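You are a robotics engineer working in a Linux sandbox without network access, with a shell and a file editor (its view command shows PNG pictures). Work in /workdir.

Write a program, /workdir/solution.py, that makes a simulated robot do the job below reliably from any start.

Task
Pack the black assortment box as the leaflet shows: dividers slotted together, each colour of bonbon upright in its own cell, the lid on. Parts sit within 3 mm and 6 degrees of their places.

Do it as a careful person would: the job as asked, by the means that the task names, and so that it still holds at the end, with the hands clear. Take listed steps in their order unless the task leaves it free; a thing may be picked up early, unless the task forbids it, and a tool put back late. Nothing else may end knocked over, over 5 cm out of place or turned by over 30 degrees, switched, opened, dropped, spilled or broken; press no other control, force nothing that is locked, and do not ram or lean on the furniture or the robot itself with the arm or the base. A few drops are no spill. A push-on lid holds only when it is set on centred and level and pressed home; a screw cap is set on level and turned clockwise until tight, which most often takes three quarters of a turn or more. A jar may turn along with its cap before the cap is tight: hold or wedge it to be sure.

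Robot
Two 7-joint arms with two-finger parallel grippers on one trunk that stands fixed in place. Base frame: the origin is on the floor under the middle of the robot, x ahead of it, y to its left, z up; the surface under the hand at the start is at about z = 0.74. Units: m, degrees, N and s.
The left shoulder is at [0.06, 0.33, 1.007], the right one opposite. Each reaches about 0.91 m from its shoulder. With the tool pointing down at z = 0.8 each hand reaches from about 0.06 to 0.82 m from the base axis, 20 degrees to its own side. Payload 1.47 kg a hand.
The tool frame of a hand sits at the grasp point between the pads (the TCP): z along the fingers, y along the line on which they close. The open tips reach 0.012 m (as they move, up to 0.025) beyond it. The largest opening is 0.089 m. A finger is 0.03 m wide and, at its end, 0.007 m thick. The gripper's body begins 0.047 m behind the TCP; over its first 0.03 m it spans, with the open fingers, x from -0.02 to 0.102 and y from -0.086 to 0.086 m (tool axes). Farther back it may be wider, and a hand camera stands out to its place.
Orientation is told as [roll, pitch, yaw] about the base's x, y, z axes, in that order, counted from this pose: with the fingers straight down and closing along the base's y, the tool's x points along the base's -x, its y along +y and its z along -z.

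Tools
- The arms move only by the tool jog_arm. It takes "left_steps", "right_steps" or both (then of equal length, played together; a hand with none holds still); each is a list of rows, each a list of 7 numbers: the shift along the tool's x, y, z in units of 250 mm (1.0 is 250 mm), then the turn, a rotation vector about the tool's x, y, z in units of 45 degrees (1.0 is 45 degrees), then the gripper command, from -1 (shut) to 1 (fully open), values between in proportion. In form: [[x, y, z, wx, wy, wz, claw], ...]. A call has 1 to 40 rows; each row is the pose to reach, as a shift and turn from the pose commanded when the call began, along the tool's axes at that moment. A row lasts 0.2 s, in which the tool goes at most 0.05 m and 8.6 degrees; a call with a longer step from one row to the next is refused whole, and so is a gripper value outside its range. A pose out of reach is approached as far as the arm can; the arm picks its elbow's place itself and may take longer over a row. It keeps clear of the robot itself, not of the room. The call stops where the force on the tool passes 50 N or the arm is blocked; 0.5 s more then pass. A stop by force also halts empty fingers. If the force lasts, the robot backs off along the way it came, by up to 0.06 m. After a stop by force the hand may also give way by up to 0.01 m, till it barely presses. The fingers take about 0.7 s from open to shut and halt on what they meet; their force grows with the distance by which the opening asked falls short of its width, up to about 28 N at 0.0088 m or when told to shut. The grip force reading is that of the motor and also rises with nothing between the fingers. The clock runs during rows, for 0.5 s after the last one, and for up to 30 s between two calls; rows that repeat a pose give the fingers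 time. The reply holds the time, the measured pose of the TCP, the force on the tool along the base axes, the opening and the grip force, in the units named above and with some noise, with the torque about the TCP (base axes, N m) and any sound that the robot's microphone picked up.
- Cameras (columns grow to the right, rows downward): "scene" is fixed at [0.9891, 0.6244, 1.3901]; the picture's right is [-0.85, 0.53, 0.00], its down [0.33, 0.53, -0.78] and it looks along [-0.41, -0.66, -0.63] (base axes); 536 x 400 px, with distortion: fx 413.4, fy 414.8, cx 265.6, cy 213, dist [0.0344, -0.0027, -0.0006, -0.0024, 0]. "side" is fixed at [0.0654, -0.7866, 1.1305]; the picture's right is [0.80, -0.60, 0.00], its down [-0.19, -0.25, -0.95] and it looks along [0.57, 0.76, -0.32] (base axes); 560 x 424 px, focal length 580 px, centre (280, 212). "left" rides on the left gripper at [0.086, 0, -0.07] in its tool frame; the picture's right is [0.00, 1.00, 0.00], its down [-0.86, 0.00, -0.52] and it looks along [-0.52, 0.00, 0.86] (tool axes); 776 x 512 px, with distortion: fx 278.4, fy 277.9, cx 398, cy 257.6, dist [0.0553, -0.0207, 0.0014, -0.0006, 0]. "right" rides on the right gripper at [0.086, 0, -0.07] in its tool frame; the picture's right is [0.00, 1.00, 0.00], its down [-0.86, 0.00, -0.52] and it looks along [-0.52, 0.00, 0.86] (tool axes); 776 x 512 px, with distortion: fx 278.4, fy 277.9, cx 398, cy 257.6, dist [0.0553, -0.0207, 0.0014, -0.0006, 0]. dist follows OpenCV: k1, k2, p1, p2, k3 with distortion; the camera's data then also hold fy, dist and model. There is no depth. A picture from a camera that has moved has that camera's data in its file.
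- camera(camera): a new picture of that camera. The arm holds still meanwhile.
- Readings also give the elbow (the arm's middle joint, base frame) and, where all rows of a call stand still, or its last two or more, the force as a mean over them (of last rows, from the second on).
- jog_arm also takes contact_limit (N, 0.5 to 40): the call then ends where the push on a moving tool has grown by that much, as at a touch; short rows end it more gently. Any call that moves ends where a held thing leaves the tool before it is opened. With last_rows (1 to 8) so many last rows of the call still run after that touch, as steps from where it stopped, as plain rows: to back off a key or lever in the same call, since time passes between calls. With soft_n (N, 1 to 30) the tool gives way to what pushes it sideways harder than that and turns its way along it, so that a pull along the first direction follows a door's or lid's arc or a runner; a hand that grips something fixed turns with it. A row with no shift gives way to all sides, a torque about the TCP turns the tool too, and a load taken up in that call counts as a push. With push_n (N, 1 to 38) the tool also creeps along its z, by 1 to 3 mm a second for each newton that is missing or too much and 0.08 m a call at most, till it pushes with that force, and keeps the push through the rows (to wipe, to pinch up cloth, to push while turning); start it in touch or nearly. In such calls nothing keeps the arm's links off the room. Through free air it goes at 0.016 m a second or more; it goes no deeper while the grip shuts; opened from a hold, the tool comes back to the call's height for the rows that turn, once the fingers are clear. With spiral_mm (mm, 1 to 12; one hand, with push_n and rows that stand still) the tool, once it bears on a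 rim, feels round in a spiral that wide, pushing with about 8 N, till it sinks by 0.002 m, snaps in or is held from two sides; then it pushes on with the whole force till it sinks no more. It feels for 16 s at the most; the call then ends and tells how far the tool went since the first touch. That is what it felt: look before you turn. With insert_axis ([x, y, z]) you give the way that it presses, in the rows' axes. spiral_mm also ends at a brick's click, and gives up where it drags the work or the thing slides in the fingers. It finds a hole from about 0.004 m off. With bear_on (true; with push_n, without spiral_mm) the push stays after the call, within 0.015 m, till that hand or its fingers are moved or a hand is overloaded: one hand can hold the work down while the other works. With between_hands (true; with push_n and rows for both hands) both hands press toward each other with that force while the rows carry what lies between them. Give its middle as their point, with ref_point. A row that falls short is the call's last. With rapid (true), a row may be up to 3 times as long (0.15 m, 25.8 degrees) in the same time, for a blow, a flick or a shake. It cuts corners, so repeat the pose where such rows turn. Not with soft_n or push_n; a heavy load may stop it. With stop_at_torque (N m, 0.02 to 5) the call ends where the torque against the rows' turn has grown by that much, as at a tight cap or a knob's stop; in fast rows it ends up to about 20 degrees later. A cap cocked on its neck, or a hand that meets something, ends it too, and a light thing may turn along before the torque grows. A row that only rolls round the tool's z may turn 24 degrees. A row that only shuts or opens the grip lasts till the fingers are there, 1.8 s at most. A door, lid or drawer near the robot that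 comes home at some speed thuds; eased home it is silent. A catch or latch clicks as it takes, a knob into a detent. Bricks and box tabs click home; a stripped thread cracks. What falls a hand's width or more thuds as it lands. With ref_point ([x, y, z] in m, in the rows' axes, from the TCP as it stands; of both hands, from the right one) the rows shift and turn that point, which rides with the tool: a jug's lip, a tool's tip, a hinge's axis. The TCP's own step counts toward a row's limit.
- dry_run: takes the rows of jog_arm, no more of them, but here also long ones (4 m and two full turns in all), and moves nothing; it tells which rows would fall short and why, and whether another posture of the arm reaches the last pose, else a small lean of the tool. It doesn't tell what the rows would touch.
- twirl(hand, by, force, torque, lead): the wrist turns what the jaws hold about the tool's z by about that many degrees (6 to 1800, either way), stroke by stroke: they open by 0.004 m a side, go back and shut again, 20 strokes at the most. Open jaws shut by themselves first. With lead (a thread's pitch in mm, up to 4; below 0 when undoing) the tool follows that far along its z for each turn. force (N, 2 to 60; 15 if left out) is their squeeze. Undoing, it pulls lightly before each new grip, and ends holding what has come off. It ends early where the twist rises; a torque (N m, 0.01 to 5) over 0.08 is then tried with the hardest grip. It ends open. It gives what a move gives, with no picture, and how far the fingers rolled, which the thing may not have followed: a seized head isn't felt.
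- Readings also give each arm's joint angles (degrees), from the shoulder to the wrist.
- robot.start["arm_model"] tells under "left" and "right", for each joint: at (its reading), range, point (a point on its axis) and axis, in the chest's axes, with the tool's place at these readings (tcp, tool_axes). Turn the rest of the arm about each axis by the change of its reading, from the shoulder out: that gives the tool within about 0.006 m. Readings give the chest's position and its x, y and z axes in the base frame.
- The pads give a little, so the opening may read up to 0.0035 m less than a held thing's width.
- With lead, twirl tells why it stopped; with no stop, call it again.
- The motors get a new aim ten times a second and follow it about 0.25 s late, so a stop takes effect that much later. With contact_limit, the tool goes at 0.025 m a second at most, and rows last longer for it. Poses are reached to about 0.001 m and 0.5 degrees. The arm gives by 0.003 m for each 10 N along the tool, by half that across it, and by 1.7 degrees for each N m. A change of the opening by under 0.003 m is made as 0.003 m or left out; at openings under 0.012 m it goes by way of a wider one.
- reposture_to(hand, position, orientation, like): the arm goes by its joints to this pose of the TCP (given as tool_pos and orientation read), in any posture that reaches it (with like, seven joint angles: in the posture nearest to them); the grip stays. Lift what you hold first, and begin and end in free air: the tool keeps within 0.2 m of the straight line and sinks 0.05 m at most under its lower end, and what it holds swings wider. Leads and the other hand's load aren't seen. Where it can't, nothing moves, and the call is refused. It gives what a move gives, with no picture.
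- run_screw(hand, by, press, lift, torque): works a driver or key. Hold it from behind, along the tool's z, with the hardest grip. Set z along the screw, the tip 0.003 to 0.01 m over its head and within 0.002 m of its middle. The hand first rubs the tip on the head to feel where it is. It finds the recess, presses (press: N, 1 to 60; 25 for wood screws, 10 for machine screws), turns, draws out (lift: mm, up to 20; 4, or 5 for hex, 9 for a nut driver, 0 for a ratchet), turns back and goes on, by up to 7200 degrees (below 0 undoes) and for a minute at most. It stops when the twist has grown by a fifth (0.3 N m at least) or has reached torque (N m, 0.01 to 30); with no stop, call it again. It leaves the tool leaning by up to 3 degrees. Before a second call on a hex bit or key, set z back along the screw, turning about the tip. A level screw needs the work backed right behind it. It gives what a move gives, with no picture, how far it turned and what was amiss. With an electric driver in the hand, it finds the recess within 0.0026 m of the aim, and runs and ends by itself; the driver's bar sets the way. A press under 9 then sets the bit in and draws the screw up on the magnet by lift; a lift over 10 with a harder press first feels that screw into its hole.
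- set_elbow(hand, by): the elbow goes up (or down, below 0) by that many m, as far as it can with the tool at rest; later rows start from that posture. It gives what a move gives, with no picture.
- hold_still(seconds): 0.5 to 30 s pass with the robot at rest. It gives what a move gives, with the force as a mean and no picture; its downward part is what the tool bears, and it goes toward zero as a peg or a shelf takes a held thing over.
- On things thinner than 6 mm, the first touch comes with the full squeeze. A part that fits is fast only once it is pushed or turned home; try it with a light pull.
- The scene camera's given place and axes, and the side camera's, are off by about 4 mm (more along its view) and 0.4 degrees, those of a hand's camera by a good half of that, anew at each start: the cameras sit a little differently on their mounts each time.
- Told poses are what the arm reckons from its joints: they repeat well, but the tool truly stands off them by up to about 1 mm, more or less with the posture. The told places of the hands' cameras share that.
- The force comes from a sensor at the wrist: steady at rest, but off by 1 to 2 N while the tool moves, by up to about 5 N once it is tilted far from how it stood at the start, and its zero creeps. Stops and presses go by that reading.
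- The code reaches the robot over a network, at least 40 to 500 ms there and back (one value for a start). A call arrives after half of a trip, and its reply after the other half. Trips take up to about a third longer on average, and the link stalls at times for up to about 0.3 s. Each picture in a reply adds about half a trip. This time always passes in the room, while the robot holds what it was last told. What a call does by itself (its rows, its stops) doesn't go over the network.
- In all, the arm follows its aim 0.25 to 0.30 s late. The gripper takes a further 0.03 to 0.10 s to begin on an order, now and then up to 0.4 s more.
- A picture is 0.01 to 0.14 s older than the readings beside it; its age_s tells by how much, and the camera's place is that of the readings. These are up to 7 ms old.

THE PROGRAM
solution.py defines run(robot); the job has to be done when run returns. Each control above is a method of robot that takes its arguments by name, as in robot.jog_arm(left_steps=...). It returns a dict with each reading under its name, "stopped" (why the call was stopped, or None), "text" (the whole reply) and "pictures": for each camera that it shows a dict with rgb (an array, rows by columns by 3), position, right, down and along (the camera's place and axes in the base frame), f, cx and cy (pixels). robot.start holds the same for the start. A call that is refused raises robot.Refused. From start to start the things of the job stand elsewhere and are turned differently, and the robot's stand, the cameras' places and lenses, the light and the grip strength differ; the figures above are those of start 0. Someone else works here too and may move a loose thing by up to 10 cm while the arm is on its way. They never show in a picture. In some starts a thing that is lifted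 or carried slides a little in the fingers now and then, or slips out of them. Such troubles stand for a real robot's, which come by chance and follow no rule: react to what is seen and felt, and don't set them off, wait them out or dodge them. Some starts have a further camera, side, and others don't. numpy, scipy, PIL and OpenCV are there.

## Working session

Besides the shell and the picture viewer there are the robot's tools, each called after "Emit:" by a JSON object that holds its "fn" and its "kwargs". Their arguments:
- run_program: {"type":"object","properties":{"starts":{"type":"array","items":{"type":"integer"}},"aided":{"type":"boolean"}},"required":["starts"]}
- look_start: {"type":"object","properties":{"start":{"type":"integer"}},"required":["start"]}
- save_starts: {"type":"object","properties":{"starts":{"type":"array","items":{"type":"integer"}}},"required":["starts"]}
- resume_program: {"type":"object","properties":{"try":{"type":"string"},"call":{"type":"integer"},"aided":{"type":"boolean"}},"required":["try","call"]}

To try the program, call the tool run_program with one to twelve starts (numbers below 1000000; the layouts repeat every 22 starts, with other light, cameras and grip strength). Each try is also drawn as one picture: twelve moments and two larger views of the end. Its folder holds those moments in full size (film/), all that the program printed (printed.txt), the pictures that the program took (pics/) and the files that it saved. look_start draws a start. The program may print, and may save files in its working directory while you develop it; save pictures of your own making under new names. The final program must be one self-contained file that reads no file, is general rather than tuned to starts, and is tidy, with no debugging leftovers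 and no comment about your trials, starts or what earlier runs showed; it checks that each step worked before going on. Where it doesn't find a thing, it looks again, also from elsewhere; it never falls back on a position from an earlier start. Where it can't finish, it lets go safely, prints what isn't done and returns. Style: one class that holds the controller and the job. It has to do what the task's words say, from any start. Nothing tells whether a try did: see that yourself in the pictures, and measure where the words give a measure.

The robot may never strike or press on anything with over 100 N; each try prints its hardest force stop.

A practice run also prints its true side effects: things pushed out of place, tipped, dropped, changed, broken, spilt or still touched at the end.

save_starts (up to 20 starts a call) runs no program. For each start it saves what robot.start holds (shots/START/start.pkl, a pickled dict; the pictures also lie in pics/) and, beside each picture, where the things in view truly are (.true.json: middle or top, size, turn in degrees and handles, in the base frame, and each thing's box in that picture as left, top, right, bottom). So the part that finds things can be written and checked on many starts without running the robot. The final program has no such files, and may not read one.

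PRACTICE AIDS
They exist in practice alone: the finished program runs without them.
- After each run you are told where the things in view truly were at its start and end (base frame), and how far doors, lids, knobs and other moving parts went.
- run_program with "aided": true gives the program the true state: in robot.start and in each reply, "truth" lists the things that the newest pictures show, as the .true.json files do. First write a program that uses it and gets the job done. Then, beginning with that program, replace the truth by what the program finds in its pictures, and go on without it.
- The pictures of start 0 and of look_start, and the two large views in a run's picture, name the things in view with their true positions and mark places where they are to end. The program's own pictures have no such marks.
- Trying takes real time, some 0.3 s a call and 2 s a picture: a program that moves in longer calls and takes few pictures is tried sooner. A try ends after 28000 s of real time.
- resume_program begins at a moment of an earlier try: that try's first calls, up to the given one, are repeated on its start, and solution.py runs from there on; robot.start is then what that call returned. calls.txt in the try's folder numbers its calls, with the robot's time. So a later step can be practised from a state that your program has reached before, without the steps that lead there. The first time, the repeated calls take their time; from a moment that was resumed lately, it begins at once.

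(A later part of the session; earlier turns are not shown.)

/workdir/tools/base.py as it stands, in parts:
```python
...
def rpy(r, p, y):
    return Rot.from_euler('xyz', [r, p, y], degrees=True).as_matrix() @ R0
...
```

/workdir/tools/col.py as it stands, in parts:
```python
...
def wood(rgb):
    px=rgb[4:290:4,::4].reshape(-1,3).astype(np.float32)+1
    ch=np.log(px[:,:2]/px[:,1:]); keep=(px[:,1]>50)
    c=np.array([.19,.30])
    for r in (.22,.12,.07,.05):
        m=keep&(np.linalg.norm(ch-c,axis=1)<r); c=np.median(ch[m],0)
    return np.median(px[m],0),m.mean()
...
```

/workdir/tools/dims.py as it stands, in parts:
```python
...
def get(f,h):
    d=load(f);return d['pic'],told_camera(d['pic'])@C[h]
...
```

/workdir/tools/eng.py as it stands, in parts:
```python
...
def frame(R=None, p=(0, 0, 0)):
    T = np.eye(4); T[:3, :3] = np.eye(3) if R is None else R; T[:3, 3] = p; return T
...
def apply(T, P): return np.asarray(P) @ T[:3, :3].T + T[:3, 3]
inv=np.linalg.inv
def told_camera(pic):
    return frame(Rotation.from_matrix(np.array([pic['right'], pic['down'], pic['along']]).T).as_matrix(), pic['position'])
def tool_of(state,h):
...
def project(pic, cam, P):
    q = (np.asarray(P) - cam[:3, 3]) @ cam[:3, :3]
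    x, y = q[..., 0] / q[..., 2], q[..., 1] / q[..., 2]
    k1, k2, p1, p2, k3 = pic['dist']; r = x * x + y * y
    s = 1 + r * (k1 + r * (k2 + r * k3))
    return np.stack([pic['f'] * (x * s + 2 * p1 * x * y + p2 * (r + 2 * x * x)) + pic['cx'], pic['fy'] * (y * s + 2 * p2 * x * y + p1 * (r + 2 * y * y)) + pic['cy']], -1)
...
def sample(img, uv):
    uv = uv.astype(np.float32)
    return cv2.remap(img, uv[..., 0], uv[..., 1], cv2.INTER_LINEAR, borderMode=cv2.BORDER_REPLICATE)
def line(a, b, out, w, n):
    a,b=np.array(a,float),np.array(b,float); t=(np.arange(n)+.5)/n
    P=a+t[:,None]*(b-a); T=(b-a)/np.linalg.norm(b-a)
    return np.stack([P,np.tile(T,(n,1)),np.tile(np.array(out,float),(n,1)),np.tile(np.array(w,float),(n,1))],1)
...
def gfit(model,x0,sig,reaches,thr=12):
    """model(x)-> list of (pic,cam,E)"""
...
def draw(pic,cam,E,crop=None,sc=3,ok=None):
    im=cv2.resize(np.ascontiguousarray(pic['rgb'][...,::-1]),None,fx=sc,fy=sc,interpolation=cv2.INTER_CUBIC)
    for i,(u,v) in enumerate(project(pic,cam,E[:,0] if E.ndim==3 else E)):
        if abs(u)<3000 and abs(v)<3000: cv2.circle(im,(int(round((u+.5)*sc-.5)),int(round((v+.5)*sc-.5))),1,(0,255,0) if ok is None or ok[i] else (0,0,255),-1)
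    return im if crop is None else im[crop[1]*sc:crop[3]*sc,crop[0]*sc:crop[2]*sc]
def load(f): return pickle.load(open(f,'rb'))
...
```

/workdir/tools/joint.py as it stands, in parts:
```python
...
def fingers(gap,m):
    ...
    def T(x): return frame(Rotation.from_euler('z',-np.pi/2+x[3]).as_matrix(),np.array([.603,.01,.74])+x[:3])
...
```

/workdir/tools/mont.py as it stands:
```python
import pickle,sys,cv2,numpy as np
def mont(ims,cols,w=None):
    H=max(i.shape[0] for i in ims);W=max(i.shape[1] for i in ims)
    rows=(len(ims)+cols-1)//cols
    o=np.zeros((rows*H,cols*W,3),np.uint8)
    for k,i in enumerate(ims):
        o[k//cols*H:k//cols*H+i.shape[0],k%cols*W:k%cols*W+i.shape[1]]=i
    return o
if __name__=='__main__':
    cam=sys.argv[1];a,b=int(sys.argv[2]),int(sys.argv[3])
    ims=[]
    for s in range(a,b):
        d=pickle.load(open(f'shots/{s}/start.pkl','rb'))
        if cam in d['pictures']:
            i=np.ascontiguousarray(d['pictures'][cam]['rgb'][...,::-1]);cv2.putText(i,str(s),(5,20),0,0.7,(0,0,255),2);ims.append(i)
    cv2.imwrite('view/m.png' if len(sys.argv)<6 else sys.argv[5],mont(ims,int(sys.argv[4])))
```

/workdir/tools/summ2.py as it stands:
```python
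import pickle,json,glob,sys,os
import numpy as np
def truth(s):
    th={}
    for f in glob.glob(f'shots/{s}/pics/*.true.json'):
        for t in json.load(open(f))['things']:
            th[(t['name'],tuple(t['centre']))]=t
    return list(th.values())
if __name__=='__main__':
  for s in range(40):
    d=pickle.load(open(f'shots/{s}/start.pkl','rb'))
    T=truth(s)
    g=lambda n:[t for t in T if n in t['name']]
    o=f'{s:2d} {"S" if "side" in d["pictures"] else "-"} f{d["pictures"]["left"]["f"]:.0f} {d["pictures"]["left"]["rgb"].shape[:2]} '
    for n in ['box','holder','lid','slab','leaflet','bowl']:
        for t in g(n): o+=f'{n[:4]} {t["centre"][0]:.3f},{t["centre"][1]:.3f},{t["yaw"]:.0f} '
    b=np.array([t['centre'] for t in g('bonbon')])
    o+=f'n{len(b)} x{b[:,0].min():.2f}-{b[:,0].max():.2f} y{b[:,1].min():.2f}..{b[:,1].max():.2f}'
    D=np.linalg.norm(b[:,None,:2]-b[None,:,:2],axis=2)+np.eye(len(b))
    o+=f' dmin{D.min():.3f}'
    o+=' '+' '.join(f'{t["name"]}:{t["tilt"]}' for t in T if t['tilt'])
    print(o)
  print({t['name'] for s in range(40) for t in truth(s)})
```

View /workdir/view/b.png

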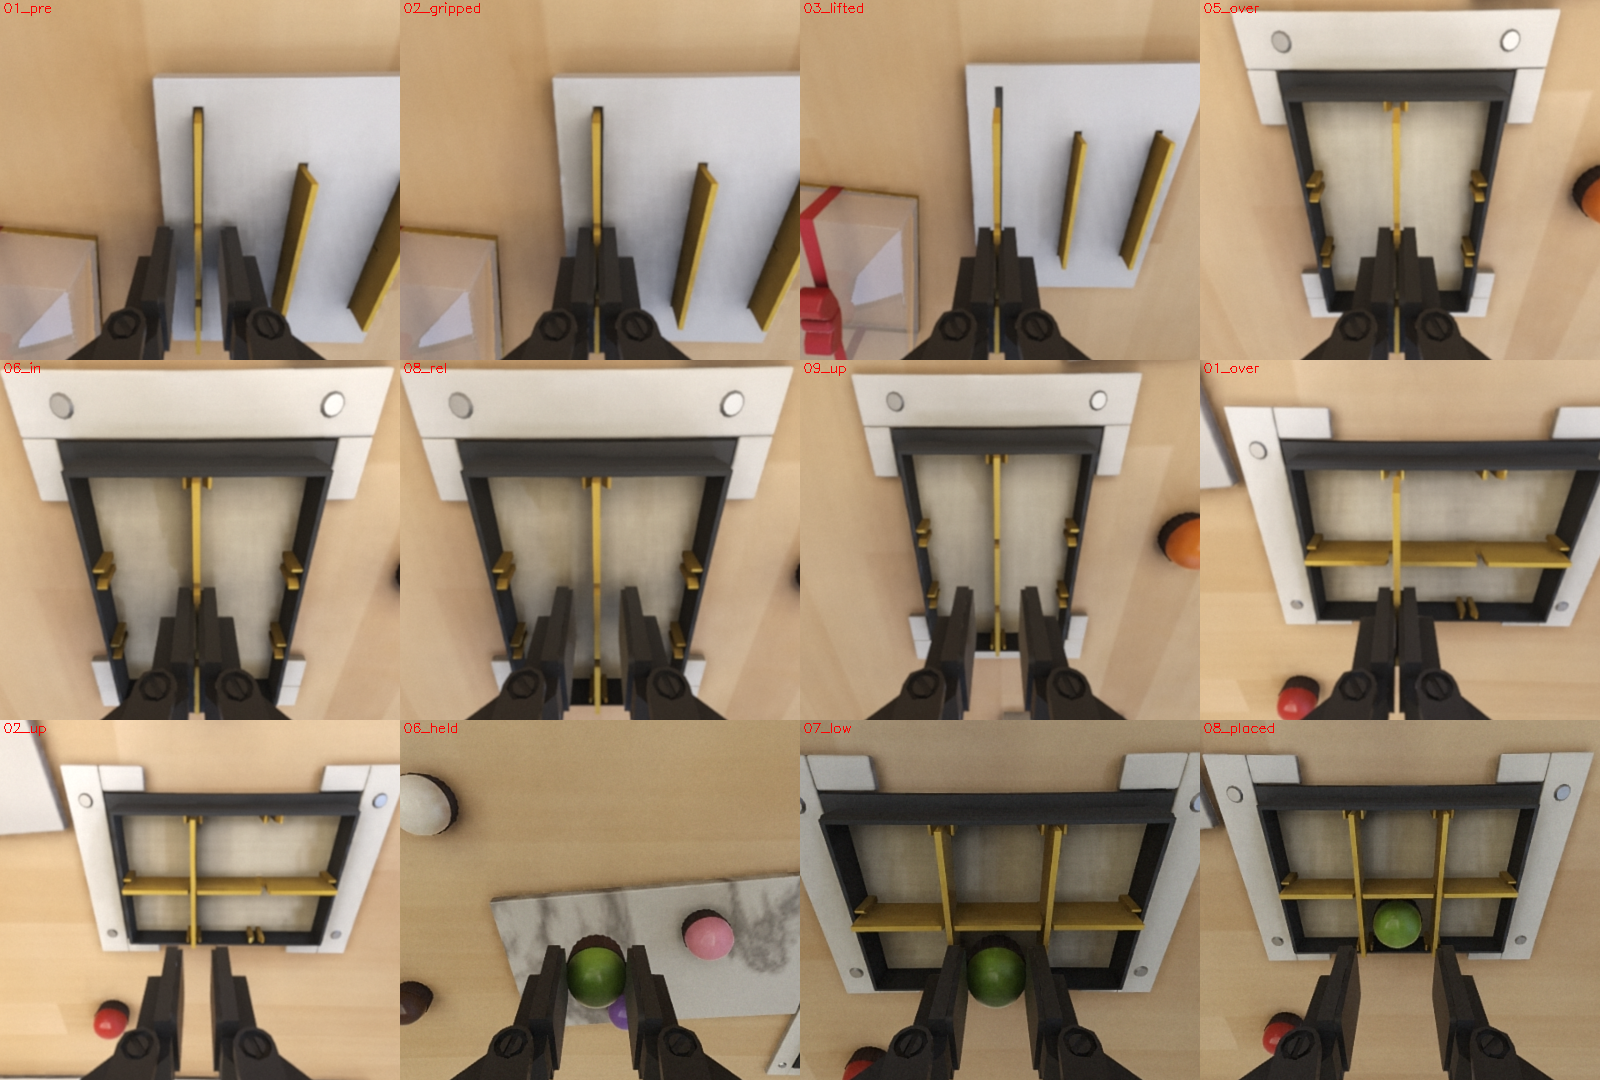

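```bash
cd /workdir && cat > tools/dims2.py <<'EOF'
import sys; sys.path.insert(0,'tools')
from dims import *
import eng
def search(img,uv,n,w,reach):
    s=np.arange(-reach-1.5,reach+1.51,0.5)
    prof=sample(img,uv[:,None]+s[None,:,None]*n[:,None])
    g=prof[:,4:]+prof[:,3:-1]-prof[:,1:-3]-prof[:,:-4]; s=s[2:-2]
    g=np.where(w.any(1)[:,None],(g*w[:,None]).sum(2),np.linalg.norm(g,axis=2)/1.4)
    k=g[:,1:-1].argmax(1)+1; i=np.arange(len(k)); a,b,c=g[i,k-1],g[i,k],g[i,k+1]
    ok=(b>=a)&(b>=c); d=s[k]+0.25*(a-c)/np.minimum(a-2*b+c,-1e-6)
    H,W=img.shape[:2]; ok&=(uv[:,0]>4)&(uv[:,1]>4)&(uv[:,0]<W-5)&(uv[:,1]<H-5)
    return np.where(ok,d,0),np.where(ok,b/2,0)
eng.search=search
W=np.array([.5,.4,.1])
def sweet(c,eye,m):
    R,hc,r0,r1,h1=m
    C=c+[0,0,hc];v=C-eye;D=np.linalg.norm(v);v/=D;u=np.cross(v,[0,0,1]);u/=np.linalg.norm(u);w=np.cross(u,v)
    a=np.radians(np.linspace(15,165,24));o=np.cos(a)[:,None]*u+np.sin(a)[:,None]*w
    E=[np.stack([C-v*R*R/D+R*np.sqrt(1-(R/D)**2)*o,np.cross(v,o),o,0*o],1)]
    az=np.arctan2(-v[1],-v[0])
    for r,h,sg,span in((r0,0,1,55),(r1,h1,-1,60)):
        a=az+np.radians(np.linspace(-span,span,16));o=np.c_[np.cos(a),np.sin(a),0*a]
        E.append(np.stack([c+r*o+[0,0,h],np.cross([0,0,1],o),sg*o,0*o+W],1))
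    return np.concatenate(E)
S=[('runs/007_start0/05_pre.pkl','right',0),('runs/007_start0/09_pre.pkl','right',1),('runs/006_start0/04_sideview.pkl','right',1),('runs/004_start0/08_bonbon.pkl','right',1),('runs/004_start0/02_leaflet2.pkl','right',2),('runs/007_start0/13_pre.pkl','right',2),('runs/007_start0/17_pre.pkl','right',3),('runs/007_start0/06_held.pkl','right',3)]
for f,h,i in S: print(f,load(f)['state'][h+'_tool_pos'])
C=np.array([(.523,-.296,.748),(.546,-.053,.74),(.786,-.134,.74),(.462,-.385,.74)])
S=[(*get(f,h),i) for f,h,i in S[:5]]
M=np.array([.013,.0125,.013,.014,.0105])
model=lambda x:[(p,c,sweet(C[i]+x[5+3*k:8+3*k],c[:3,3],M+x[:5])) for k,(p,c,i) in enumerate(S)]
x,sd,rr,ok=gfit(model,np.zeros(5+3*len(S)),[.001]*5+[.002,.002,.0005]*len(S),[6,4,2,2])
print((M+x[:5])*1e3,sd[:5]*1e3,x[5:].reshape(-1,3)*1e3,ok.mean(),rr[ok].std())
ims=[]
for k,(p,c,E) in enumerate(model(x)):
    u,v=project(p,c,E[:,0]).mean(0).astype(int);r=50 if k not in(2,4) else 25
    ims.append(draw(p,c,E,(u-r,v-r,u+r,v+r),150//r,ok[56*k:56*k+56]))
top=mont(ims,5)
RED=np.array([-.8,.5,.3])
def lid(T,eye,m):
    H,w,L,bw,bl,bh,bl2,bh2=m;e=apply(inv(T),eye);E=[]
    for s in(-1,1):
        for t in(-1,1):
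            E.append(line((t*.036,s*w,H),(t*.064,s*w,H),(0,s,0),RED,10))
            E.append(line((t*L,s*w,.004),(t*L,s*w,.03),(0,s,0),RED,6))
            if s*e[1]<.009: E.append(line((t*.013,s*bw,bh),(t*.020,s*bw,bh),(0,s,0),RED,5))
            else: E.append(line((t*.013,s*bw,H+.0005),(t*.020,s*bw,H+.0005),(0,s,0),RED,5))
    E=np.concatenate(E);E[:,:3]=E[:,:3]@T[:3,:3].T;E[:,0]+=T[:3,3]
    return E
L=[get(f,'left') for f in('runs/007_start0/21_lid.pkl','runs/004_start0/12_lid2.pkl','runs/004_start0/11_lid.pkl','runs/006_start0/03_lifted.pkl')][:3]
ML=np.array([.0365,.004,.068,.009,.026,.051,.02,.04])
Tl=lambda x:frame(Rotation.from_euler('z',np.radians(-100)+x[2]).as_matrix(),(.745+x[0],.262+x[1],.74))
model=lambda x:[(p,c,lid(Tl(x[8:]),c[:3,3],ML+x[:8])) for p,c in L]
x,sd,rr,ok=gfit(model,np.zeros(11),[.002]*8+[.001,.001,.01],[6,4,2,2])
print((ML+x[:8])*1e3,sd*1e3,x[8:]*1e3,ok.mean(),rr[ok].std())
ms=model(x);n=len(ms[0][2])
b=np.zeros((900,1710,3),np.uint8);b[:900,:750]=draw(*ms[0],(275,70,525,370),3,ok[:n]);b[:780,750:]=draw(*ms[1],(240,130,560,390),3,ok[n:2*n])
t=np.zeros((300,1710,3),np.uint8);t[:top.shape[0],:top.shape[1]]=top
cv2.imwrite('view/a.png',cv2.resize(np.vstack([t,b]),None,fx=.8,fy=.8,interpolation=cv2.INTER_AREA))
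EOF
python tools/dims2.py; python - <<'EOF'
import pickle,numpy as np
for s in range(40):
    d=pickle.load(open(f'/workdir/shots/{s}/start.pkl','rb'))
    o=''
    for h,sg in(('left',1),('right',-1)):
        p=d[h+'_tool_pos'];rad=np.degrees(np.arctan2(p[1]-sg*.33,p[0]-.06))
        o+=f" {h[0]} {np.round(p,2)} yaw {d[h+'_orientation'][2]:.0f} rad {rad:.0f} q7 {d[h+'_joint angles'][6]:.0f}"
    if s in(0,1,2,30) or d['left_joint angles'][6]>0 or d['right_joint angles'][6]>0: print(s,o,d['left_joint angles'],d['right_joint angles'])
print(d['arm_model']['left'])
EOF
```

```text
runs/007_start0/05_pre.pkl [0.5222, -0.296, 0.7839]
runs/007_start0/09_pre.pkl [0.5456, -0.0533, 0.7736]
runs/006_start0/04_sideview.pkl [0.4604, -0.1007, 0.86]
runs/004_start0/08_bonbon.pkl [0.5388, -0.2259, 0.811]
runs/004_start0/02_leaflet2.pkl [0.6903, -0.1183, 0.9008]
runs/007_start0/13_pre.pkl [0.4612, -0.3847, 0.7781]
runs/007_start0/17_pre.pkl [0.6055, -0.4431, 0.7772]
runs/007_start0/06_held.pkl [0.5221, -0.2957, 0.8339]
[14.1289 12.044  13.169  13.8642 10.7274] [0.1079 0.2474 0.1832 0.1444 0.2026] [[-0.1776  1.4114 -0.0276]
 [-0.8392  1.1227  0.4215]
 [-1.5148  0.5148 -0.3806]
 [-1.0307  1.2488  0.3467]
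 [-1.7439  1.395  -0.3623]] 0.975 0.25160759774246755
[33.7474  3.8923 69.4369  7.6558 26.     49.6291 20.     40.    ] [0.0859 0.036  0.9278 0.0711 2.     0.1696 2.     2.     0.1515 0.8614 0.6414] [-0.323  -0.6681  5.9096] 0.7103174603174603 0.3389246440745605
0  l [0.44 0.13 1.05] yaw -0 rad -27 q7 -148 r [ 0.42 -0.19  1.01] yaw 0 rad 21 q7 -139 [58.4, -10.5, -28.2, 112.8, -5.1, 76.7, -148.3] [80.8, -29.8, -49.6, 126.3, -23.1, 75.3, -138.7]
1  l [0.47 0.25 1.01] yaw 0 rad -11 q7 -145 r [ 0.43 -0.18  1.01] yaw 0 rad 22 q7 -139 [87.4, -30.8, -63.7, 120.5, -28.3, 76.0, -145.3] [81.8, -26.8, -50.3, 124.8, -21.2, 74.1, -139.3]
2  l [0.42 0.19 1.03] yaw 0 rad -21 q7 -154 r [ 0.44 -0.14  1.05] yaw 0 rad 27 q7 -149 [38.7, -18.3, -15.3, 124.5, -5.0, 73.2, -154.4] [55.6, -11.0, -26.0, 114.0, -4.9, 75.9, -148.8]
24  l [0.34 0.61 1.08] yaw 0 rad 45 q7 133 r [ 0.42 -0.19  1.07] yaw -0 rad 21 q7 -139 [-54.1, -15.4, 7.8, 114.3, 2.1, 80.9, 133.2] [81.7, -29.4, -47.2, 117.3, -21.3, 84.0, -139.2]
30  l [0.44 0.3  1.05] yaw 0 rad -4 q7 157 r [ 0.39 -0.06  1.06] yaw -0 rad 40 q7 -141 [-65.3, -37.2, 52.0, 121.5, 28.7, 84.4, 157.2] [38.0, -10.7, 1.4, 113.4, 0.3, 77.3, -140.6]
37  l [0.57 0.21 0.99] yaw 0 rad -13 q7 -141 r [ 0.45 -0.67  1.  ] yaw -0 rad -41 q7 139 [126.8, -37.0, -95.0, 100.3, -37.7, 78.8, -140.8] [-37.2, 7.9, -3.5, 102.6, 0.6, 69.5, 139.2]
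{'at': [78.21, -28.79, -60.32, 125.59, -26.18, 71.51, -149.97], 'range': [[-175.0, 175.0], [-116.0, 118.0], [-175.0, 175.0], [-3.0, 181.0], [-175.0, 175.0], [-95.0, 178.0], [-175.0, 175.0]], 'point': [[0.06, 0.33, 0.0], [0.06, 0.33, 0.0], [0.0312, 0.4681, 0.2568], [0.0805, 0.4552, 0.2693], [0.3978, 0.3109, 0.227], [0.3978, 0.3109, 0.227], [0.4637, 0.2727, 0.1301]], 'axis': [[0.0, 0.0, -1.0], [0.9789, 0.2043, 0.0], [0.0984, -0.4715, -0.8764], [0.3292, 0.8465, -0.4185], [-0.821, 0.4755, 0.316], [0.5013, 0.8653, 0.0001], [-0.0011, 0.0005, 1.0]], 'slides': [False, False, False, False, False, False, False], 'tcp': [0.4638, 0.2726, -0.0197], 'tool_axes': [[-1.0, 0.001, -0.0011], [0.001, 1.0, -0.0005], [0.0011, -0.0005, -1.0]]}
```

View /workdir/view/a.png

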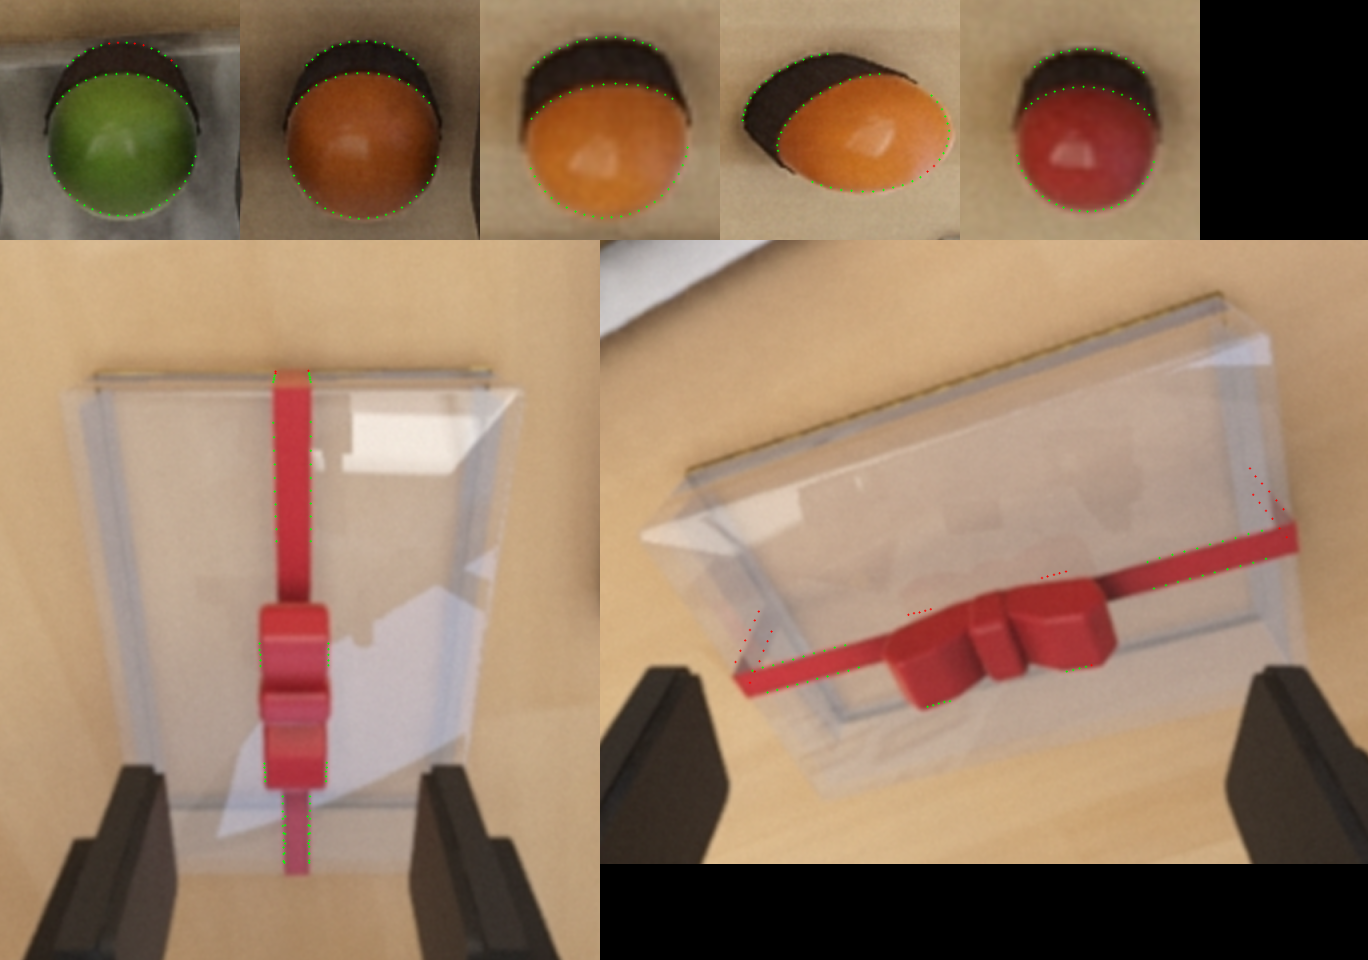

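```bash
cd /workdir
cat > /tmp/l.py <<'EOF'
import sys; sys.path.insert(0,'/workdir/tools')
from summ2 import truth
from base import *
S=np.array([.06,.33,1.007])
def slack(p,R):
    z=R[:,2];w=p-.247*z-S;a=w@z;r=np.linalg.norm(w-a*z)-.076
    return .6488-np.hypot(a,r)
for s in range(22):
    T=truth(s);l=[t for t in T if 'lid' in t['name']][0];c=np.array(l['centre']);c[2]=.777
    rad=np.degrees(np.arctan2(c[1]-.33,c[0]-.06));o=f'{s} d {np.hypot(c[0]-.06,c[1]-.33):.3f} rel {(l["yaw"]-rad+90)%180-90:.0f} '
    for k in(0,90):
        yaw=rad+180+((l['yaw']+k-rad+90)%180-90);res=[]
        for t in range(0,75):
            R=rpy(0,t,yaw);p=c-.02*R[:,2]
            if min(slack(p,R),slack(p+[0,0,.02],R))>.006:break
        o+=f' {"cross" if k==0 else "along"} {t}'
    print(o)
EOF
python /tmp/l.py
```

```text
0 d 0.688 rel 86  cross 0 along 0
1 d 0.776 rel -61  cross 34 along 15
2 d 0.762 rel 66  cross 31 along 11
3 d 0.746 rel 72  cross 27 along 7
4 d 0.721 rel 27  cross 2 along 3
5 d 0.678 rel -71  cross 0 along 0
6 d 0.784 rel -9  cross 16 along 74
7 d 0.766 rel 26  cross 13 along 31
8 d 0.731 rel 19  cross 4 along 11
9 d 0.673 rel 67  cross 0 along 0
10 d 0.656 rel 79  cross 0 along 0
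11 d 0.811 rel -81  cross 74 along 22
12 d 0.746 rel -1  cross 7 along 74
13 d 0.767 rel -83  cross 74 along 11
14 d 0.742 rel 16  cross 6 along 27
15 d 0.820 rel -89  cross 74 along 24
16 d 0.695 rel -88  cross 0 along 0
17 d 0.824 rel -83  cross 74 along 26
18 d 0.778 rel -20  cross 15 along 74
19 d 0.796 rel 82  cross 74 along 18
20 d 0.722 rel -85  cross 74 along 2
21 d 0.763 rel -50  cross 17 along 14
```

```bash
mkdir -p /workdir/src && cd /workdir && cat > src/vision.py <<'EOF'
"""Packs the black assortment box: the dividers, a bonbon in each cell, then the lid.

Lengths are in metres and angles in degrees. A pose is a 4 x 4 matrix. The frame of the box, a
divider or the lid lies in the middle of its foot with x along its length; that of a bonbon lies
in the middle of its dome. Things are found with the hand cameras: roughly by their colour, then
exactly by fitting the edges of their shape to the pictures.
"""
from itertools import product
from types import SimpleNamespace as Record

import cv2
import numpy as np
from numpy.linalg import inv, norm
from scipy.spatial.transform import Rotation

# The table and the things of the job.
TABLE = 0.74
AREA = np.array([(0.26, -0.75), (1.10, 0.60)])
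BOX_INSIDE, BOX_OUTSIDE, BOX_FLANGE = (0.0619, 0.041), (0.0648, 0.0437), 0.0489
FLOOR, RIM, PITCH = 0.0062, 0.022, 0.042
LONG, SHORT, THICK, HIGH = 0.123, 0.081, 0.0024, 0.022
HOLDER_FLOOR = 0.004
DOME, DOME_HEIGHT = 0.014, 0.012
LID_TOP, BOW_TOP = 0.0338, 0.0496

# The leaflet's cells: the row (1 is the back one) and the column (1 is the left one).
CELLS = {'cherry': (1, 1), 'lime': (1, 0), 'lemon': (1, -1),
         'coconut': (-1, 1), 'apricot': (-1, 0), 'espresso': (-1, -1)}

# Tones are log red/green, log green/blue and log brightness, each relative to the wood.
FLAVOURS = {'cherry': (0.75, -0.17, -0.16), 'lime': (-0.34, 0.53, -0.08),
            'lemon': (-0.02, 0.77, 0.08), 'coconut': (-0.10, -0.18, 0.37),
            'apricot': (0.35, 0.46, 0.04), 'espresso': (0.08, -0.16, -0.74),
            'rose': (0.24, -0.33, 0.13), 'blueberry': (0.15, -0.77, 0.09)}

# What grows across an edge, going outward, as weights of red, green and blue.
FROM_DARK, FROM_GOLD, FROM_RED, ANY = (0.5, 0.4, 0.1), (-0.5, -0.4, 0.9), (-0.9, 0.6, 0.3), (0, 0, 0)

X, Y, Z = np.eye(3)
OPEN = 0.0887


# Geometry

def frame(place=(0, 0, 0), axes=np.eye(3)):
    pose = np.eye(4)
    pose[:3, :3], pose[:3, 3] = axes, place
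    return pose


def turn(axis, angle):
    return frame(axes=Rotation.from_rotvec(np.radians(angle) * axis).as_matrix())


def apply(pose, points):
    return np.asarray(points) @ pose[:3, :3].T + pose[:3, 3]


def unit(vectors):
    return vectors / (norm(vectors, axis=-1, keepdims=True) + 1e-12)


def wrap(angle):
    return (angle + 180) % 360 - 180


def bearing(vector):
    return np.degrees(np.arctan2(vector[1], vector[0]))


def lean(pose):
    """The angle between a thing's z axis and the vertical."""
    return np.degrees(np.arccos(np.clip(pose[2, 2], -1, 1)))


def apart(a, b):
    return norm(a[:3, 3] - b[:3, 3])


def tip_depth(gap):
    """How far the finger tips reach beyond the TCP at this opening."""
    return np.sqrt(0.05 ** 2 - (gap / 2 - 0.0105) ** 2) - 0.0249


CAMERA = frame((0.086, 0, -0.07), np.array([(0, 1, 0), (-0.8559, 0, -0.5172), (-0.5172, 0, 0.8559)]).T)


# Pictures

def told_camera(picture):
    axes = np.array([picture['right'], picture['down'], picture['along']]).T
    return frame(picture['position'], Rotation.from_matrix(axes).as_matrix())


def make_view(picture, tool, mount, gap):
    """A hand camera's picture with its lens, its place, its tones and the part clear of the fingers."""
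    view = Record(focal=np.array([picture['f'], picture.get('fy', picture['f'])]),
                  centre=np.array([picture['cx'], picture['cy']]),
                  dist=np.array(picture.get('dist', np.zeros(5)), float),
                  image=cv2.GaussianBlur(picture['rgb'].astype(np.float32), (0, 0), 0.6),
                  tool=tool, camera=mount, gap=gap)
    view.clear = np.zeros(view.image.shape[:2], np.uint8)
    view.clear[3:-3, 3:-3] = 1
    tip, half = tip_depth(gap), gap / 2
    sections = [[(0.0155, half, 0.0075, tip), (0.017, half, 0.008, tip - 0.02)],
                [(0.017, half, 0.012, tip - 0.018), (0.017, half, 0.018, tip - 0.04)],
                [(0.02, half, 0.022, tip - 0.034), (0.02, 0.004, 0.058, -0.056)]]
    for side, section in product((-1, 1), sections):
        corners = [(s * x, side * (y + t * width), z) for x, y, width, z in section for s in (-1, 1) for t in (0, 1)]
        cv2.fillConvexPoly(view.clear, cv2.convexHull(project(view, corners).round().astype(np.int32)), 0)
    view.camera = tool @ mount
    logs = np.log(view.image + 4) - wood_colour(view)
    view.tone = np.dstack([-np.diff(logs), logs.max(2)]).astype(np.float32)
    return view


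def wood_colour(view):
    """The log colour of the table top: the commonest hue near that of wood."""
    pixels = view.image[::4, ::4][view.clear[::4, ::4] > 0]
    logs = np.log(pixels[pixels[:, 1] >= min(50, np.median(pixels[:, 1]))] + 4)
    hues, hue = -np.diff(logs), np.array([0.17, 0.28])
    for radius in (0.22, 0.12, 0.07, 0.05):
        distance = norm(hues - hue, axis=1)
        near = distance <= max(radius, distance.min())
        hue = np.median(hues[near], 0)
    return np.median(logs[near], 0)


def seen_from(view, camera):
    return Record(**{**vars(view), 'camera': camera})


def project(view, points):
    local = (np.asarray(points) - view.camera[:3, 3]) @ view.camera[:3, :3]
    x, y = (local[..., k] / np.maximum(local[..., 2], 1e-3) for k in (0, 1))
    k1, k2, p1, p2, k3 = view.dist
    r = np.minimum(x * x + y * y, 3.0)
    gain = 1 + r * (k1 + r * (k2 + r * k3))
    bent = np.stack([x * gain + 2 * p1 * x * y + p2 * (r + 2 * x * x),
                     y * gain + 2 * p2 * x * y + p1 * (r + 2 * y * y)], -1)
    return np.clip(bent * view.focal + view.centre, -5000, 5000)


def on_level(view, pixels, height):
    """Where the rays through these pixels meet the level plane at this height."""
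    lens = np.array([(view.focal[0], 0, view.centre[0]), (0, view.focal[1], view.centre[1]), (0, 0, 1)])
    flat = cv2.undistortPoints(np.array(pixels, float).reshape(-1, 1, 2), lens, view.dist).reshape(-1, 2)
    rays = np.c_[flat, np.ones(len(flat))] @ view.camera[:3, :3].T
    return view.camera[:3, 3] + rays * (view.camera[2, 3] - height) / np.maximum(-rays[:, 2:], 0.05)


def sample(image, pixels):
    """The image at these pixels, 0 outside it."""
    flat = pixels.reshape(-1, 1, 2).astype(np.float32)
    parts = [cv2.remap(image, flat[k:k + 30000], None, cv2.INTER_LINEAR) for k in range(0, len(flat), 30000)]
    return np.concatenate(parts or [image[:0, 0, None]]).reshape(pixels.shape[:-1] + image.shape[2:])


def patches(view, mask, height):
    """The connected patches of a mask, each as a rectangle on the level plane at this height."""
    mask = cv2.morphologyEx(mask.astype(np.uint8), cv2.MORPH_CLOSE, np.ones((3, 3), np.uint8)) & view.clear
    for contour in cv2.findContours(mask, cv2.RETR_LIST, cv2.CHAIN_APPROX_NONE)[0]:
        if len(contour) < 40:
            continue
        outline = on_level(view, contour[:, 0], height)[:, :2]
        middle, sides, yaw = cv2.minAreaRect(outline.astype(np.float32))
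        if ((AREA[0] < middle) & (middle < AREA[1])).all():
            yield Record(length=max(sides), width=min(sides),
                         pose=frame((*middle, TABLE)) @ turn(Z, yaw + 90 * (sides[1] > sides[0])))


def table_grid(step):
    x, y = np.meshgrid(*(np.arange(low, high, step) for low, high in AREA.T), indexing='ij')
    return np.dstack([x, y, np.full_like(x, TABLE)])


# Shapes. Each gives the edges seen from an eye as rows of point, tangent, outward and colour change.

def edges_at(points, tangents, outward, change):
    return np.stack(np.broadcast_arrays(points, tangents, outward, change), 1)


def edge(start, end, outward, change, count):
    start, run = np.array(start, float), np.subtract(end, start)
    return edges_at(start + np.outer((np.arange(count) + 0.5) / count, run), unit(run), outward, change)


def finger_edges(gap):
    """The fingers in the frame in which the camera is meant to sit."""
    tip, parts = tip_depth(gap), []
    for side in (-1, 1):
        def at(x, y, z):
            return x / 1000, side * (gap / 2 + y / 1000), tip + z / 1000
        parts += [edge(at(-14.43, 0.07, -8), at(-14.43, 0.07, -26), -side * Y, FROM_DARK, 14),
                  edge(at(8, 0.19, -0.49), at(-8, 0.19, -0.49), -side * Y, FROM_DARK, 14),
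                  edge(at(16.09, 6.92, -6), at(16.09, 6.92, -15), side * Y, FROM_DARK, 8),
                  edge(at(8.04, 13.9, -19), at(8.04, 13.9, -31), side * Y, FROM_DARK, 10),
                  edge(at(13.74, 2.8, 0.67), at(13.74, 5.2, 0.67), Z, FROM_DARK, 8)]
    edges = np.concatenate(parts)
    edges[:, 0] -= CAMERA[:3, 3]
    edges[:, :3] = edges[:, :3] @ CAMERA[:3, :3]
    return edges


def box_edges(eye):
    parts = []
    for k, side in product((0, 1), (-1, 1)):
        out, along = side * (X, Y)[k], (Y, X)[k]
        foot = (0.071, BOX_FLANGE)[k]
        steps = [(BOX_OUTSIDE[k], 0.0201), (foot, 0.006), (foot, 0.0)]
        reach, height = max(steps, key=lambda step: (step[0] - eye @ out) / (eye[2] - step[1]))
        if k == 1 or reach < foot:
            middle = out * reach + Z * height
            parts.append(edge(middle - 0.036 * along, middle + 0.036 * along, out, FROM_DARK, 24))
        middle = out * BOX_INSIDE[k] + Z * (RIM if eye @ out > BOX_INSIDE[k] else FLOOR)
        for low, high in ([(-34, -9), (9, 34)], [(-54, -30), (-12, 12), (30, 54)])[k]:
            parts.append(edge(middle + along * low / 1000, middle + along * high / 1000, -out, FROM_DARK, 10))
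    return np.concatenate(parts)


def block_edges(eye, low, high, change, counts):
    """The outline of an upright block between two corners."""
    middle, half = np.add(low, high) / 2, np.subtract(high, low) / 2
    parts = []
    for k, s, t in product(range(3), (-1, 1), (-1, 1)):
        along, a, b = np.roll(np.eye(3), -k, 0) * [[1], [s], [t]]
        centre = middle + (a + b) * half
        if counts[k] and ((eye - centre) @ a > 0) != ((eye - centre) @ b > 0):
            parts.append(edge(centre - 0.9 * along * half, centre + 0.9 * along * half, a + b, change, counts[k]))
    return np.concatenate(parts)


def divider_edges(eye, length, hidden=0.0):
    """A divider whose foot is hidden up to some height."""
    return block_edges(eye, (-length / 2, -THICK / 2, hidden), (length / 2, THICK / 2, HIGH), FROM_GOLD, (24, 4, 6))


def lid_edges(eye):
    """The ribbon and the bow: the rest of the lid is clear."""
    parts = []
    for end, side in product((-1, 1), (-1, 1)):
        parts.append(edge((end * 0.036, side * 0.0039, LID_TOP), (end * 0.064, side * 0.0039, LID_TOP),
                          side * Y, FROM_RED, 10))
        if side * eye[1] < 0.008:
            parts.append(edge((end * 0.014, side * 0.0077, BOW_TOP), (end * 0.02, side * 0.0077, BOW_TOP),
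                              side * Y, FROM_RED, 4))
        if side > 0 and end * eye[0] < 0.06:
            parts.append(edge((end * 0.0692, -0.003, LID_TOP), (end * 0.0692, 0.003, LID_TOP), end * X, FROM_RED, 10))
    return np.concatenate(parts)


def bonbon_edges(eye):
    """The dome's outline, the rim of its paper cup and the cup's foot."""
    sight, around = unit(eye), np.radians(np.arange(0, 360, 10))[:, None]
    across = unit(np.cross(sight, Z + 1e-3 * X))
    out = np.cos(around) * across + np.sin(around) * np.cross(across, sight)
    share = DOME / norm(eye)
    points = DOME * (share * sight + np.sqrt(1 - share ** 2) * out)
    parts = [edges_at(points, np.cross(sight, out), out, ANY)[points[:, 2] > 0.001]]
    out = np.cos(around) * X + np.sin(around) * Y
    for radius, height, way in ((0.0139, -0.0013, Z), (0.0132, -DOME_HEIGHT, -Z)):
        points = radius * out + height * Z
        facing = (unit(eye - points) * out).sum(1)
        shown = facing > 0.12 if way[2] > 0 or eye[2] > height else facing < -0.12
        parts.append(edges_at(points, np.cross(Z, out), way, FROM_DARK)[shown])
    return np.concatenate(parts)


# Fitting

def edge_offsets(view, pixels, normals, change, reach):
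    """How far along each normal the strongest edge of the right kind lies, and whether there is one."""
    steps = np.arange(-reach - 1.5, reach + 1.6, 0.5)
    profile = sample(view.image, pixels[:, None] + steps[:, None] * normals[:, None])
    slope = (profile[:, 4:] + profile[:, 3:-1] - profile[:, 1:-3] - profile[:, :-4]) / 2
    slope = np.where(change.any(1)[:, None], (slope * change[:, None]).sum(2), norm(slope, axis=2) / 1.4)
    best = slope[:, 1:-1].argmax(1) + 1
    before, peak, after = (slope[np.arange(len(best)), best + k] for k in (-1, 0, 1))
    offsets = steps[best + 2] + 0.25 * (before - after) / np.minimum(before - 2 * peak + after, -1e-6)
    found = (peak > 8) & (peak >= before) & (peak >= after)
    return np.where(found, offsets, 0), found


def fit(shape, pose, views, slack, reaches=(6, 4, 2, 2)):
    """Moves a pose until the edges of its shape lie on those in the pictures.

    slack holds the expected error of the pose along (mm) and about (degrees) its own axes. The
    result also tells how many edge points were confirmed, and their share of those in sight.
    """
    stiffness = np.diag(1 / np.r_[np.array(slack[:3]) / 1000, np.radians(slack[3:])].clip(1e-6) ** 2)
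    moved = np.zeros(6)
    for reach in reaches:
        rows = []
        for view in views:
            local = seen_from(view, inv(pose) @ view.camera)
            edges = shape(local.camera[:3, 3])
            edges = edges[sample(view.clear, project(local, edges[:, 0])) > 0]
            pixels = project(local, edges[:, 0])
            flow = (project(local, edges[:, :1] + 1e-5 * np.eye(3)) - pixels[:, None]) / 1e-5
            tangents, outward = (np.einsum('nk,nkj->nj', edges[:, k], flow) for k in (1, 2))
            normals = unit(tangents[:, ::-1] * (-1, 1))
            normals *= np.sign((normals * outward).sum(1, keepdims=True))
            pull = np.einsum('nkj,nj->nk', flow, normals)
            rows.append(np.c_[pull, np.cross(edges[:, 0], pull),
                              np.transpose(edge_offsets(view, pixels, normals, edges[:, 3], reach))])
        rows = np.concatenate(rows)
        effect, offsets, found = rows[:, :6], rows[:, 6], rows[:, 7] > 0
        step = np.zeros(6)
        for k in range(8):
            misfit = (offsets - effect @ step) / max(0.6, reach * 0.6 ** k / 1.5)
            weights = found / (1 + misfit ** 2) ** 2 / (0.2 + 0.003 * len(rows))
            step = np.linalg.solve(effect.T * weights @ effect + stiffness,
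                                   effect.T @ (weights * offsets) - stiffness @ moved)
        moved += step
        pose = pose @ frame(step[:3], Rotation.from_rotvec(step[3:]).as_matrix())
    count = (found & (abs(offsets - effect @ step) < 1)).sum()
    return Record(pose=pose, count=count, share=count / max(len(rows), 1))


def fit_mount(views):
    """The true place of a hand camera on its gripper, from where it sees the open fingers."""
    edges = finger_edges(views[0].gap)
    views = [Record(**{**vars(view), 'camera': frame(), 'clear': np.ones_like(view.clear)}) for view in views]
    return CAMERA @ inv(fit(lambda eye: edges, frame(), views, (3, 3, 3, 0.23, 0.23, 0.23), (14, 8, 4, 2, 2)).pose)


# Finding things

def good(fits, share, count):
    """The fits that the pictures confirm, the best first."""
    return sorted((f for f in fits if f.share > share and f.count >= count), key=lambda f: -f.share * f.count)


def find_boxes(view):
    guesses = [p.pose for p in patches(view, view.tone[..., 2] < -0.7, TABLE + RIM / 2)
               if 0.115 < p.length < 0.19 and 0.075 < p.width < 0.15]
    return good((fit(box_edges, pose, [view], (8, 8, 1, 0, 0, 5), (8, 5, 3, 2)) for pose in guesses), 0.6, 80)


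def find_lids(view):
    red = (view.tone[..., 0] > 0.3) & (view.tone[..., 0] - view.tone[..., 1] > 0.55)
    guesses = [p.pose for p in patches(view, red, TABLE + LID_TOP) if 0.11 < p.length < 0.18 and p.width < 0.06]
    return good((fit(lid_edges, pose, [view], (6, 6, 1, 0, 0, 8), (8, 5, 3, 2)) for pose in guesses), 0.65, 30)


def is_gold(tone):
    return (tone[..., 1] > 0.25) & (abs(tone[..., 0]) < 0.25)


def find_dividers(view):
    """The dividers that stand in the holder."""
    fits = []
    for patch in patches(view, is_gold(view.tone), TABLE + 0.019):
        if 0.07 < patch.length < 0.15 and patch.width < 0.025:
            length = LONG if patch.length > 0.11 else SHORT
            fits.append(fit(lambda eye: divider_edges(eye, length, 0.008), patch.pose @ frame(HOLDER_FLOOR * Z),
                            [view], (4, 3, 1, 0, 0, 3), (4, 3, 2, 2)))
            fits[-1].length = length
    return good(fits, 0.6, 25)


def ring(view, centres, radius, count):
    """The tones on a circle round each centre, square to the line of sight."""
    sight = unit(centres - view.camera[:3, 3])[:, None]
    across = unit(np.cross(sight, Y))
    around = np.linspace(0, 2 * np.pi, count, endpoint=False)[:, None]
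    points = centres[:, None] + radius * (np.cos(around) * across + np.sin(around) * np.cross(sight, across))
    return sample(view.tone, project(view, points))


def flavour_of(view, pose):
    """The flavour whose tone is nearest to that of a bonbon's dome, and how far off it is."""
    middle = apply(pose, [0.007 * Z])
    tone = np.median(np.concatenate([ring(view, middle, radius, 10)[0] for radius in (0.003, 0.006)]), 0)
    return min((norm((tone - known) * (1, 1, 0.5)), name) for name, known in FLAVOURS.items())[::-1]


def find_bonbons(view, allowed):
    """Round, evenly coloured things with a dark cup, at places that allowed accepts."""
    grid = table_grid(0.003) + 0.017 * Z
    pixels = project(view, grid)
    likely = (sample(view.clear, pixels) > 0) & (norm(sample(view.tone, pixels), axis=2) > 0.2) & allowed(grid)
    inner = np.concatenate([ring(view, grid[likely], 0.004, 3), ring(view, grid[likely], 0.0085, 6)], 1)
    tone = np.median(inner, 1, keepdims=True)
    contrast = norm(ring(view, grid[likely], 0.018, 12) - tone, axis=2)
    score = np.zeros(likely.shape, np.float32)
    score[likely] = (contrast / 0.4).clip(0, 1).mean(1) - norm((inner - tone) * (1, 1, 0.6), axis=2).mean(1)
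    peaks = (score > 0.35) & (score == cv2.dilate(score, np.ones((9, 9), np.uint8)))
    fits = []
    for place in grid[peaks][np.argsort(-score[peaks])][:25]:
        found = fit(bonbon_edges, frame(place - 0.002 * Z), [view], (5, 5, 4, 0, 0, 0), (5, 3, 2, 2))
        found.flavour, found.off = flavour_of(view, found.pose)
        fits.append(found)
    return good(fits, 0.5, 16)
EOF
cat > tools/t1.py <<'EOF'
import sys,time,pickle,json; sys.path[:0]=['src','tools']
from vision import *
from summ2 import truth
np.set_printoptions(precision=1,suppress=True,linewidth=200)
DOWN=np.diag([-1.,1,-1])
def tool_of(d,h): return frame(d[h+'_tool_pos'],Rotation.from_euler('xyz',d[h+'_orientation'],degrees=True).as_matrix()@DOWN)
def startview(s,h):
    d=pickle.load(open(f'shots/{s}/start.pkl','rb'));p=d['pictures'][h];t=tool_of(d,h)
    m=fit_mount([make_view(p,t,CAMERA,OPEN)]);return make_view(p,t,m,OPEN)
if __name__=='__main__':
  E={};T0=time.time()
  for s in range(40):
    T=truth(s)
    for h in('left','right'):
        v=startview(s,h)
        def near(p,key): 
            c=[t for t in T if key in t['name']];t=min(c,key=lambda t:norm(np.array(t['centre'][:2])-p[:2,3]));return t,(p[:3,3]-[*t['centre'][:2],t['foot_top_z'][0]])*1e3
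        for key,fs in(('box',find_boxes(v)),('lid',find_lids(v)),('divider',find_dividers(v))):
            for f in fs:
                t,e=near(f.pose,key);E.setdefault(key,[]).append(np.r_[e,(bearing(f.pose[:,0])-t['yaw']+90)%180-90,f.share*10])
                if norm(e)>5 or (key=='divider' and abs(f.length-t['size'][0])>.002):print(s,h,key,e,f.share,f.count)
        fs=find_bonbons(v,lambda g:True);got=set()
        for f in fs:
            t,e=near(f.pose,'bonbon');e[2]-=12
            if norm(e)<12 and f.flavour in t['name']:E.setdefault('b',[]).append(np.r_[e,f.off*10,f.share*10]);got.add(t['name'])
            else:E.setdefault('false',[]).append(np.r_[0,0,0,f.off*10,f.share*10]);(f.share>.7 and f.off<.3) and print(s,h,'false',f.flavour,f.pose[:3,3]*1e3,e,round(f.off,2),round(f.share,2))
        for t in T:
            if 'bonbon' in t['name'] and t['name'] not in got:
                P=np.array(t['centre'])+.016*np.r_[np.eye(3),-np.eye(3)]
                if sample(v.clear,project(v,P)).all():print(s,h,'missed',t['name'],t['centre'],t['tilt'])
  for k,e in E.items():e=np.array(e);print(k,len(e),'mean',e.mean(0),'sd',e.std(0),'min',e.min(0),'max',e.max(0))
  print(time.time()-T0)
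EOF
python tools/t1.py 2>&1 | tail -60
```

```text
0 left lid [-2.9 -6.1 -0.3] 0.9130434782608695 42
0 left missed espresso bonbon [0.606, -0.443, 0.753] 0
1 left missed espresso bonbon [0.644, -0.179, 0.761] 0
3 left lid [-5.6 -1.8 -0.4] 0.9827586206896551 57
3 left divider [ -7.4 -21.   -0.1] 0.8382352941176471 57
3 left missed coconut bonbon [0.561, -0.218, 0.757] 27
3 right divider [-1.7 -5.8  0.1] 0.7794117647058824 53
5 left divider [ 2.5 18.  -0.2] 0.8382352941176471 57
7 left divider [-9.6 18.4 -0.1] 0.6764705882352942 46
9 left divider [  1.6 -21.3  -0. ] 0.8382352941176471 57
9 left missed espresso bonbon [0.726, -0.37, 0.753] 0
10 right missed espresso bonbon [0.455, -0.119, 0.753] 0
11 left divider [  6.1 -18.1  -0.1] 0.7794117647058824 53
11 left missed espresso bonbon [0.693, -0.25, 0.753] 0
12 right divider [  3.2 -22.2   0.3] 0.9473684210526315 54
12 right missed cherry bonbon [0.448, -0.287, 0.753] 0
13 right missed espresso bonbon [0.465, 0.092, 0.753] 0
14 left lid [-17.9  -1.3  -0.1] 0.6551724137931034 38
18 right divider [-1.4 -5.4  0. ] 0.8235294117647058 56
19 right missed apricot bonbon [0.553, 0.173, 0.753] 0
20 right missed espresso bonbon [0.507, 0.071, 0.753] 0
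20 right missed apricot bonbon [0.466, -0.236, 0.753] 0
21 left divider [  7.9 -19.6  -0.2] 0.8382352941176471 57
22 right lid [-1.8 -9.   0.6] 0.7241379310344828 42
22 right missed lemon bonbon [0.432, 0.042, 0.753] 0
23 right divider [-3.9 -3.2  0.7] 0.9814814814814815 53
Traceback (most recent call last):
  File "/workdir/tools/t1.py", line 20, in <module>
    t,e=near(f.pose,key);E.setdefault(key,[]).append(np.r_[e,(bearing(f.pose[:,0])-t['yaw']+90)%180-90,f.share*10])
        ~~~~^^^^^^^^^^^^
  File "/workdir/tools/t1.py", line 17, in near
    c=[t for t in T if key in t['name']];t=min(c,key=lambda t:norm(np.array(t['centre'][:2])-p[:2,3]));return t,(p[:3,3]-[*t['centre'][:2],t['foot_top_z'][0]])*1e3
                                           ~~~^^^^^^^^^^^^^^^^^^^^^^^^^^^^^^^^^^^^^^^^^^^^^^^^^^^^^^^^
ValueError: min() iterable argument is empty
```

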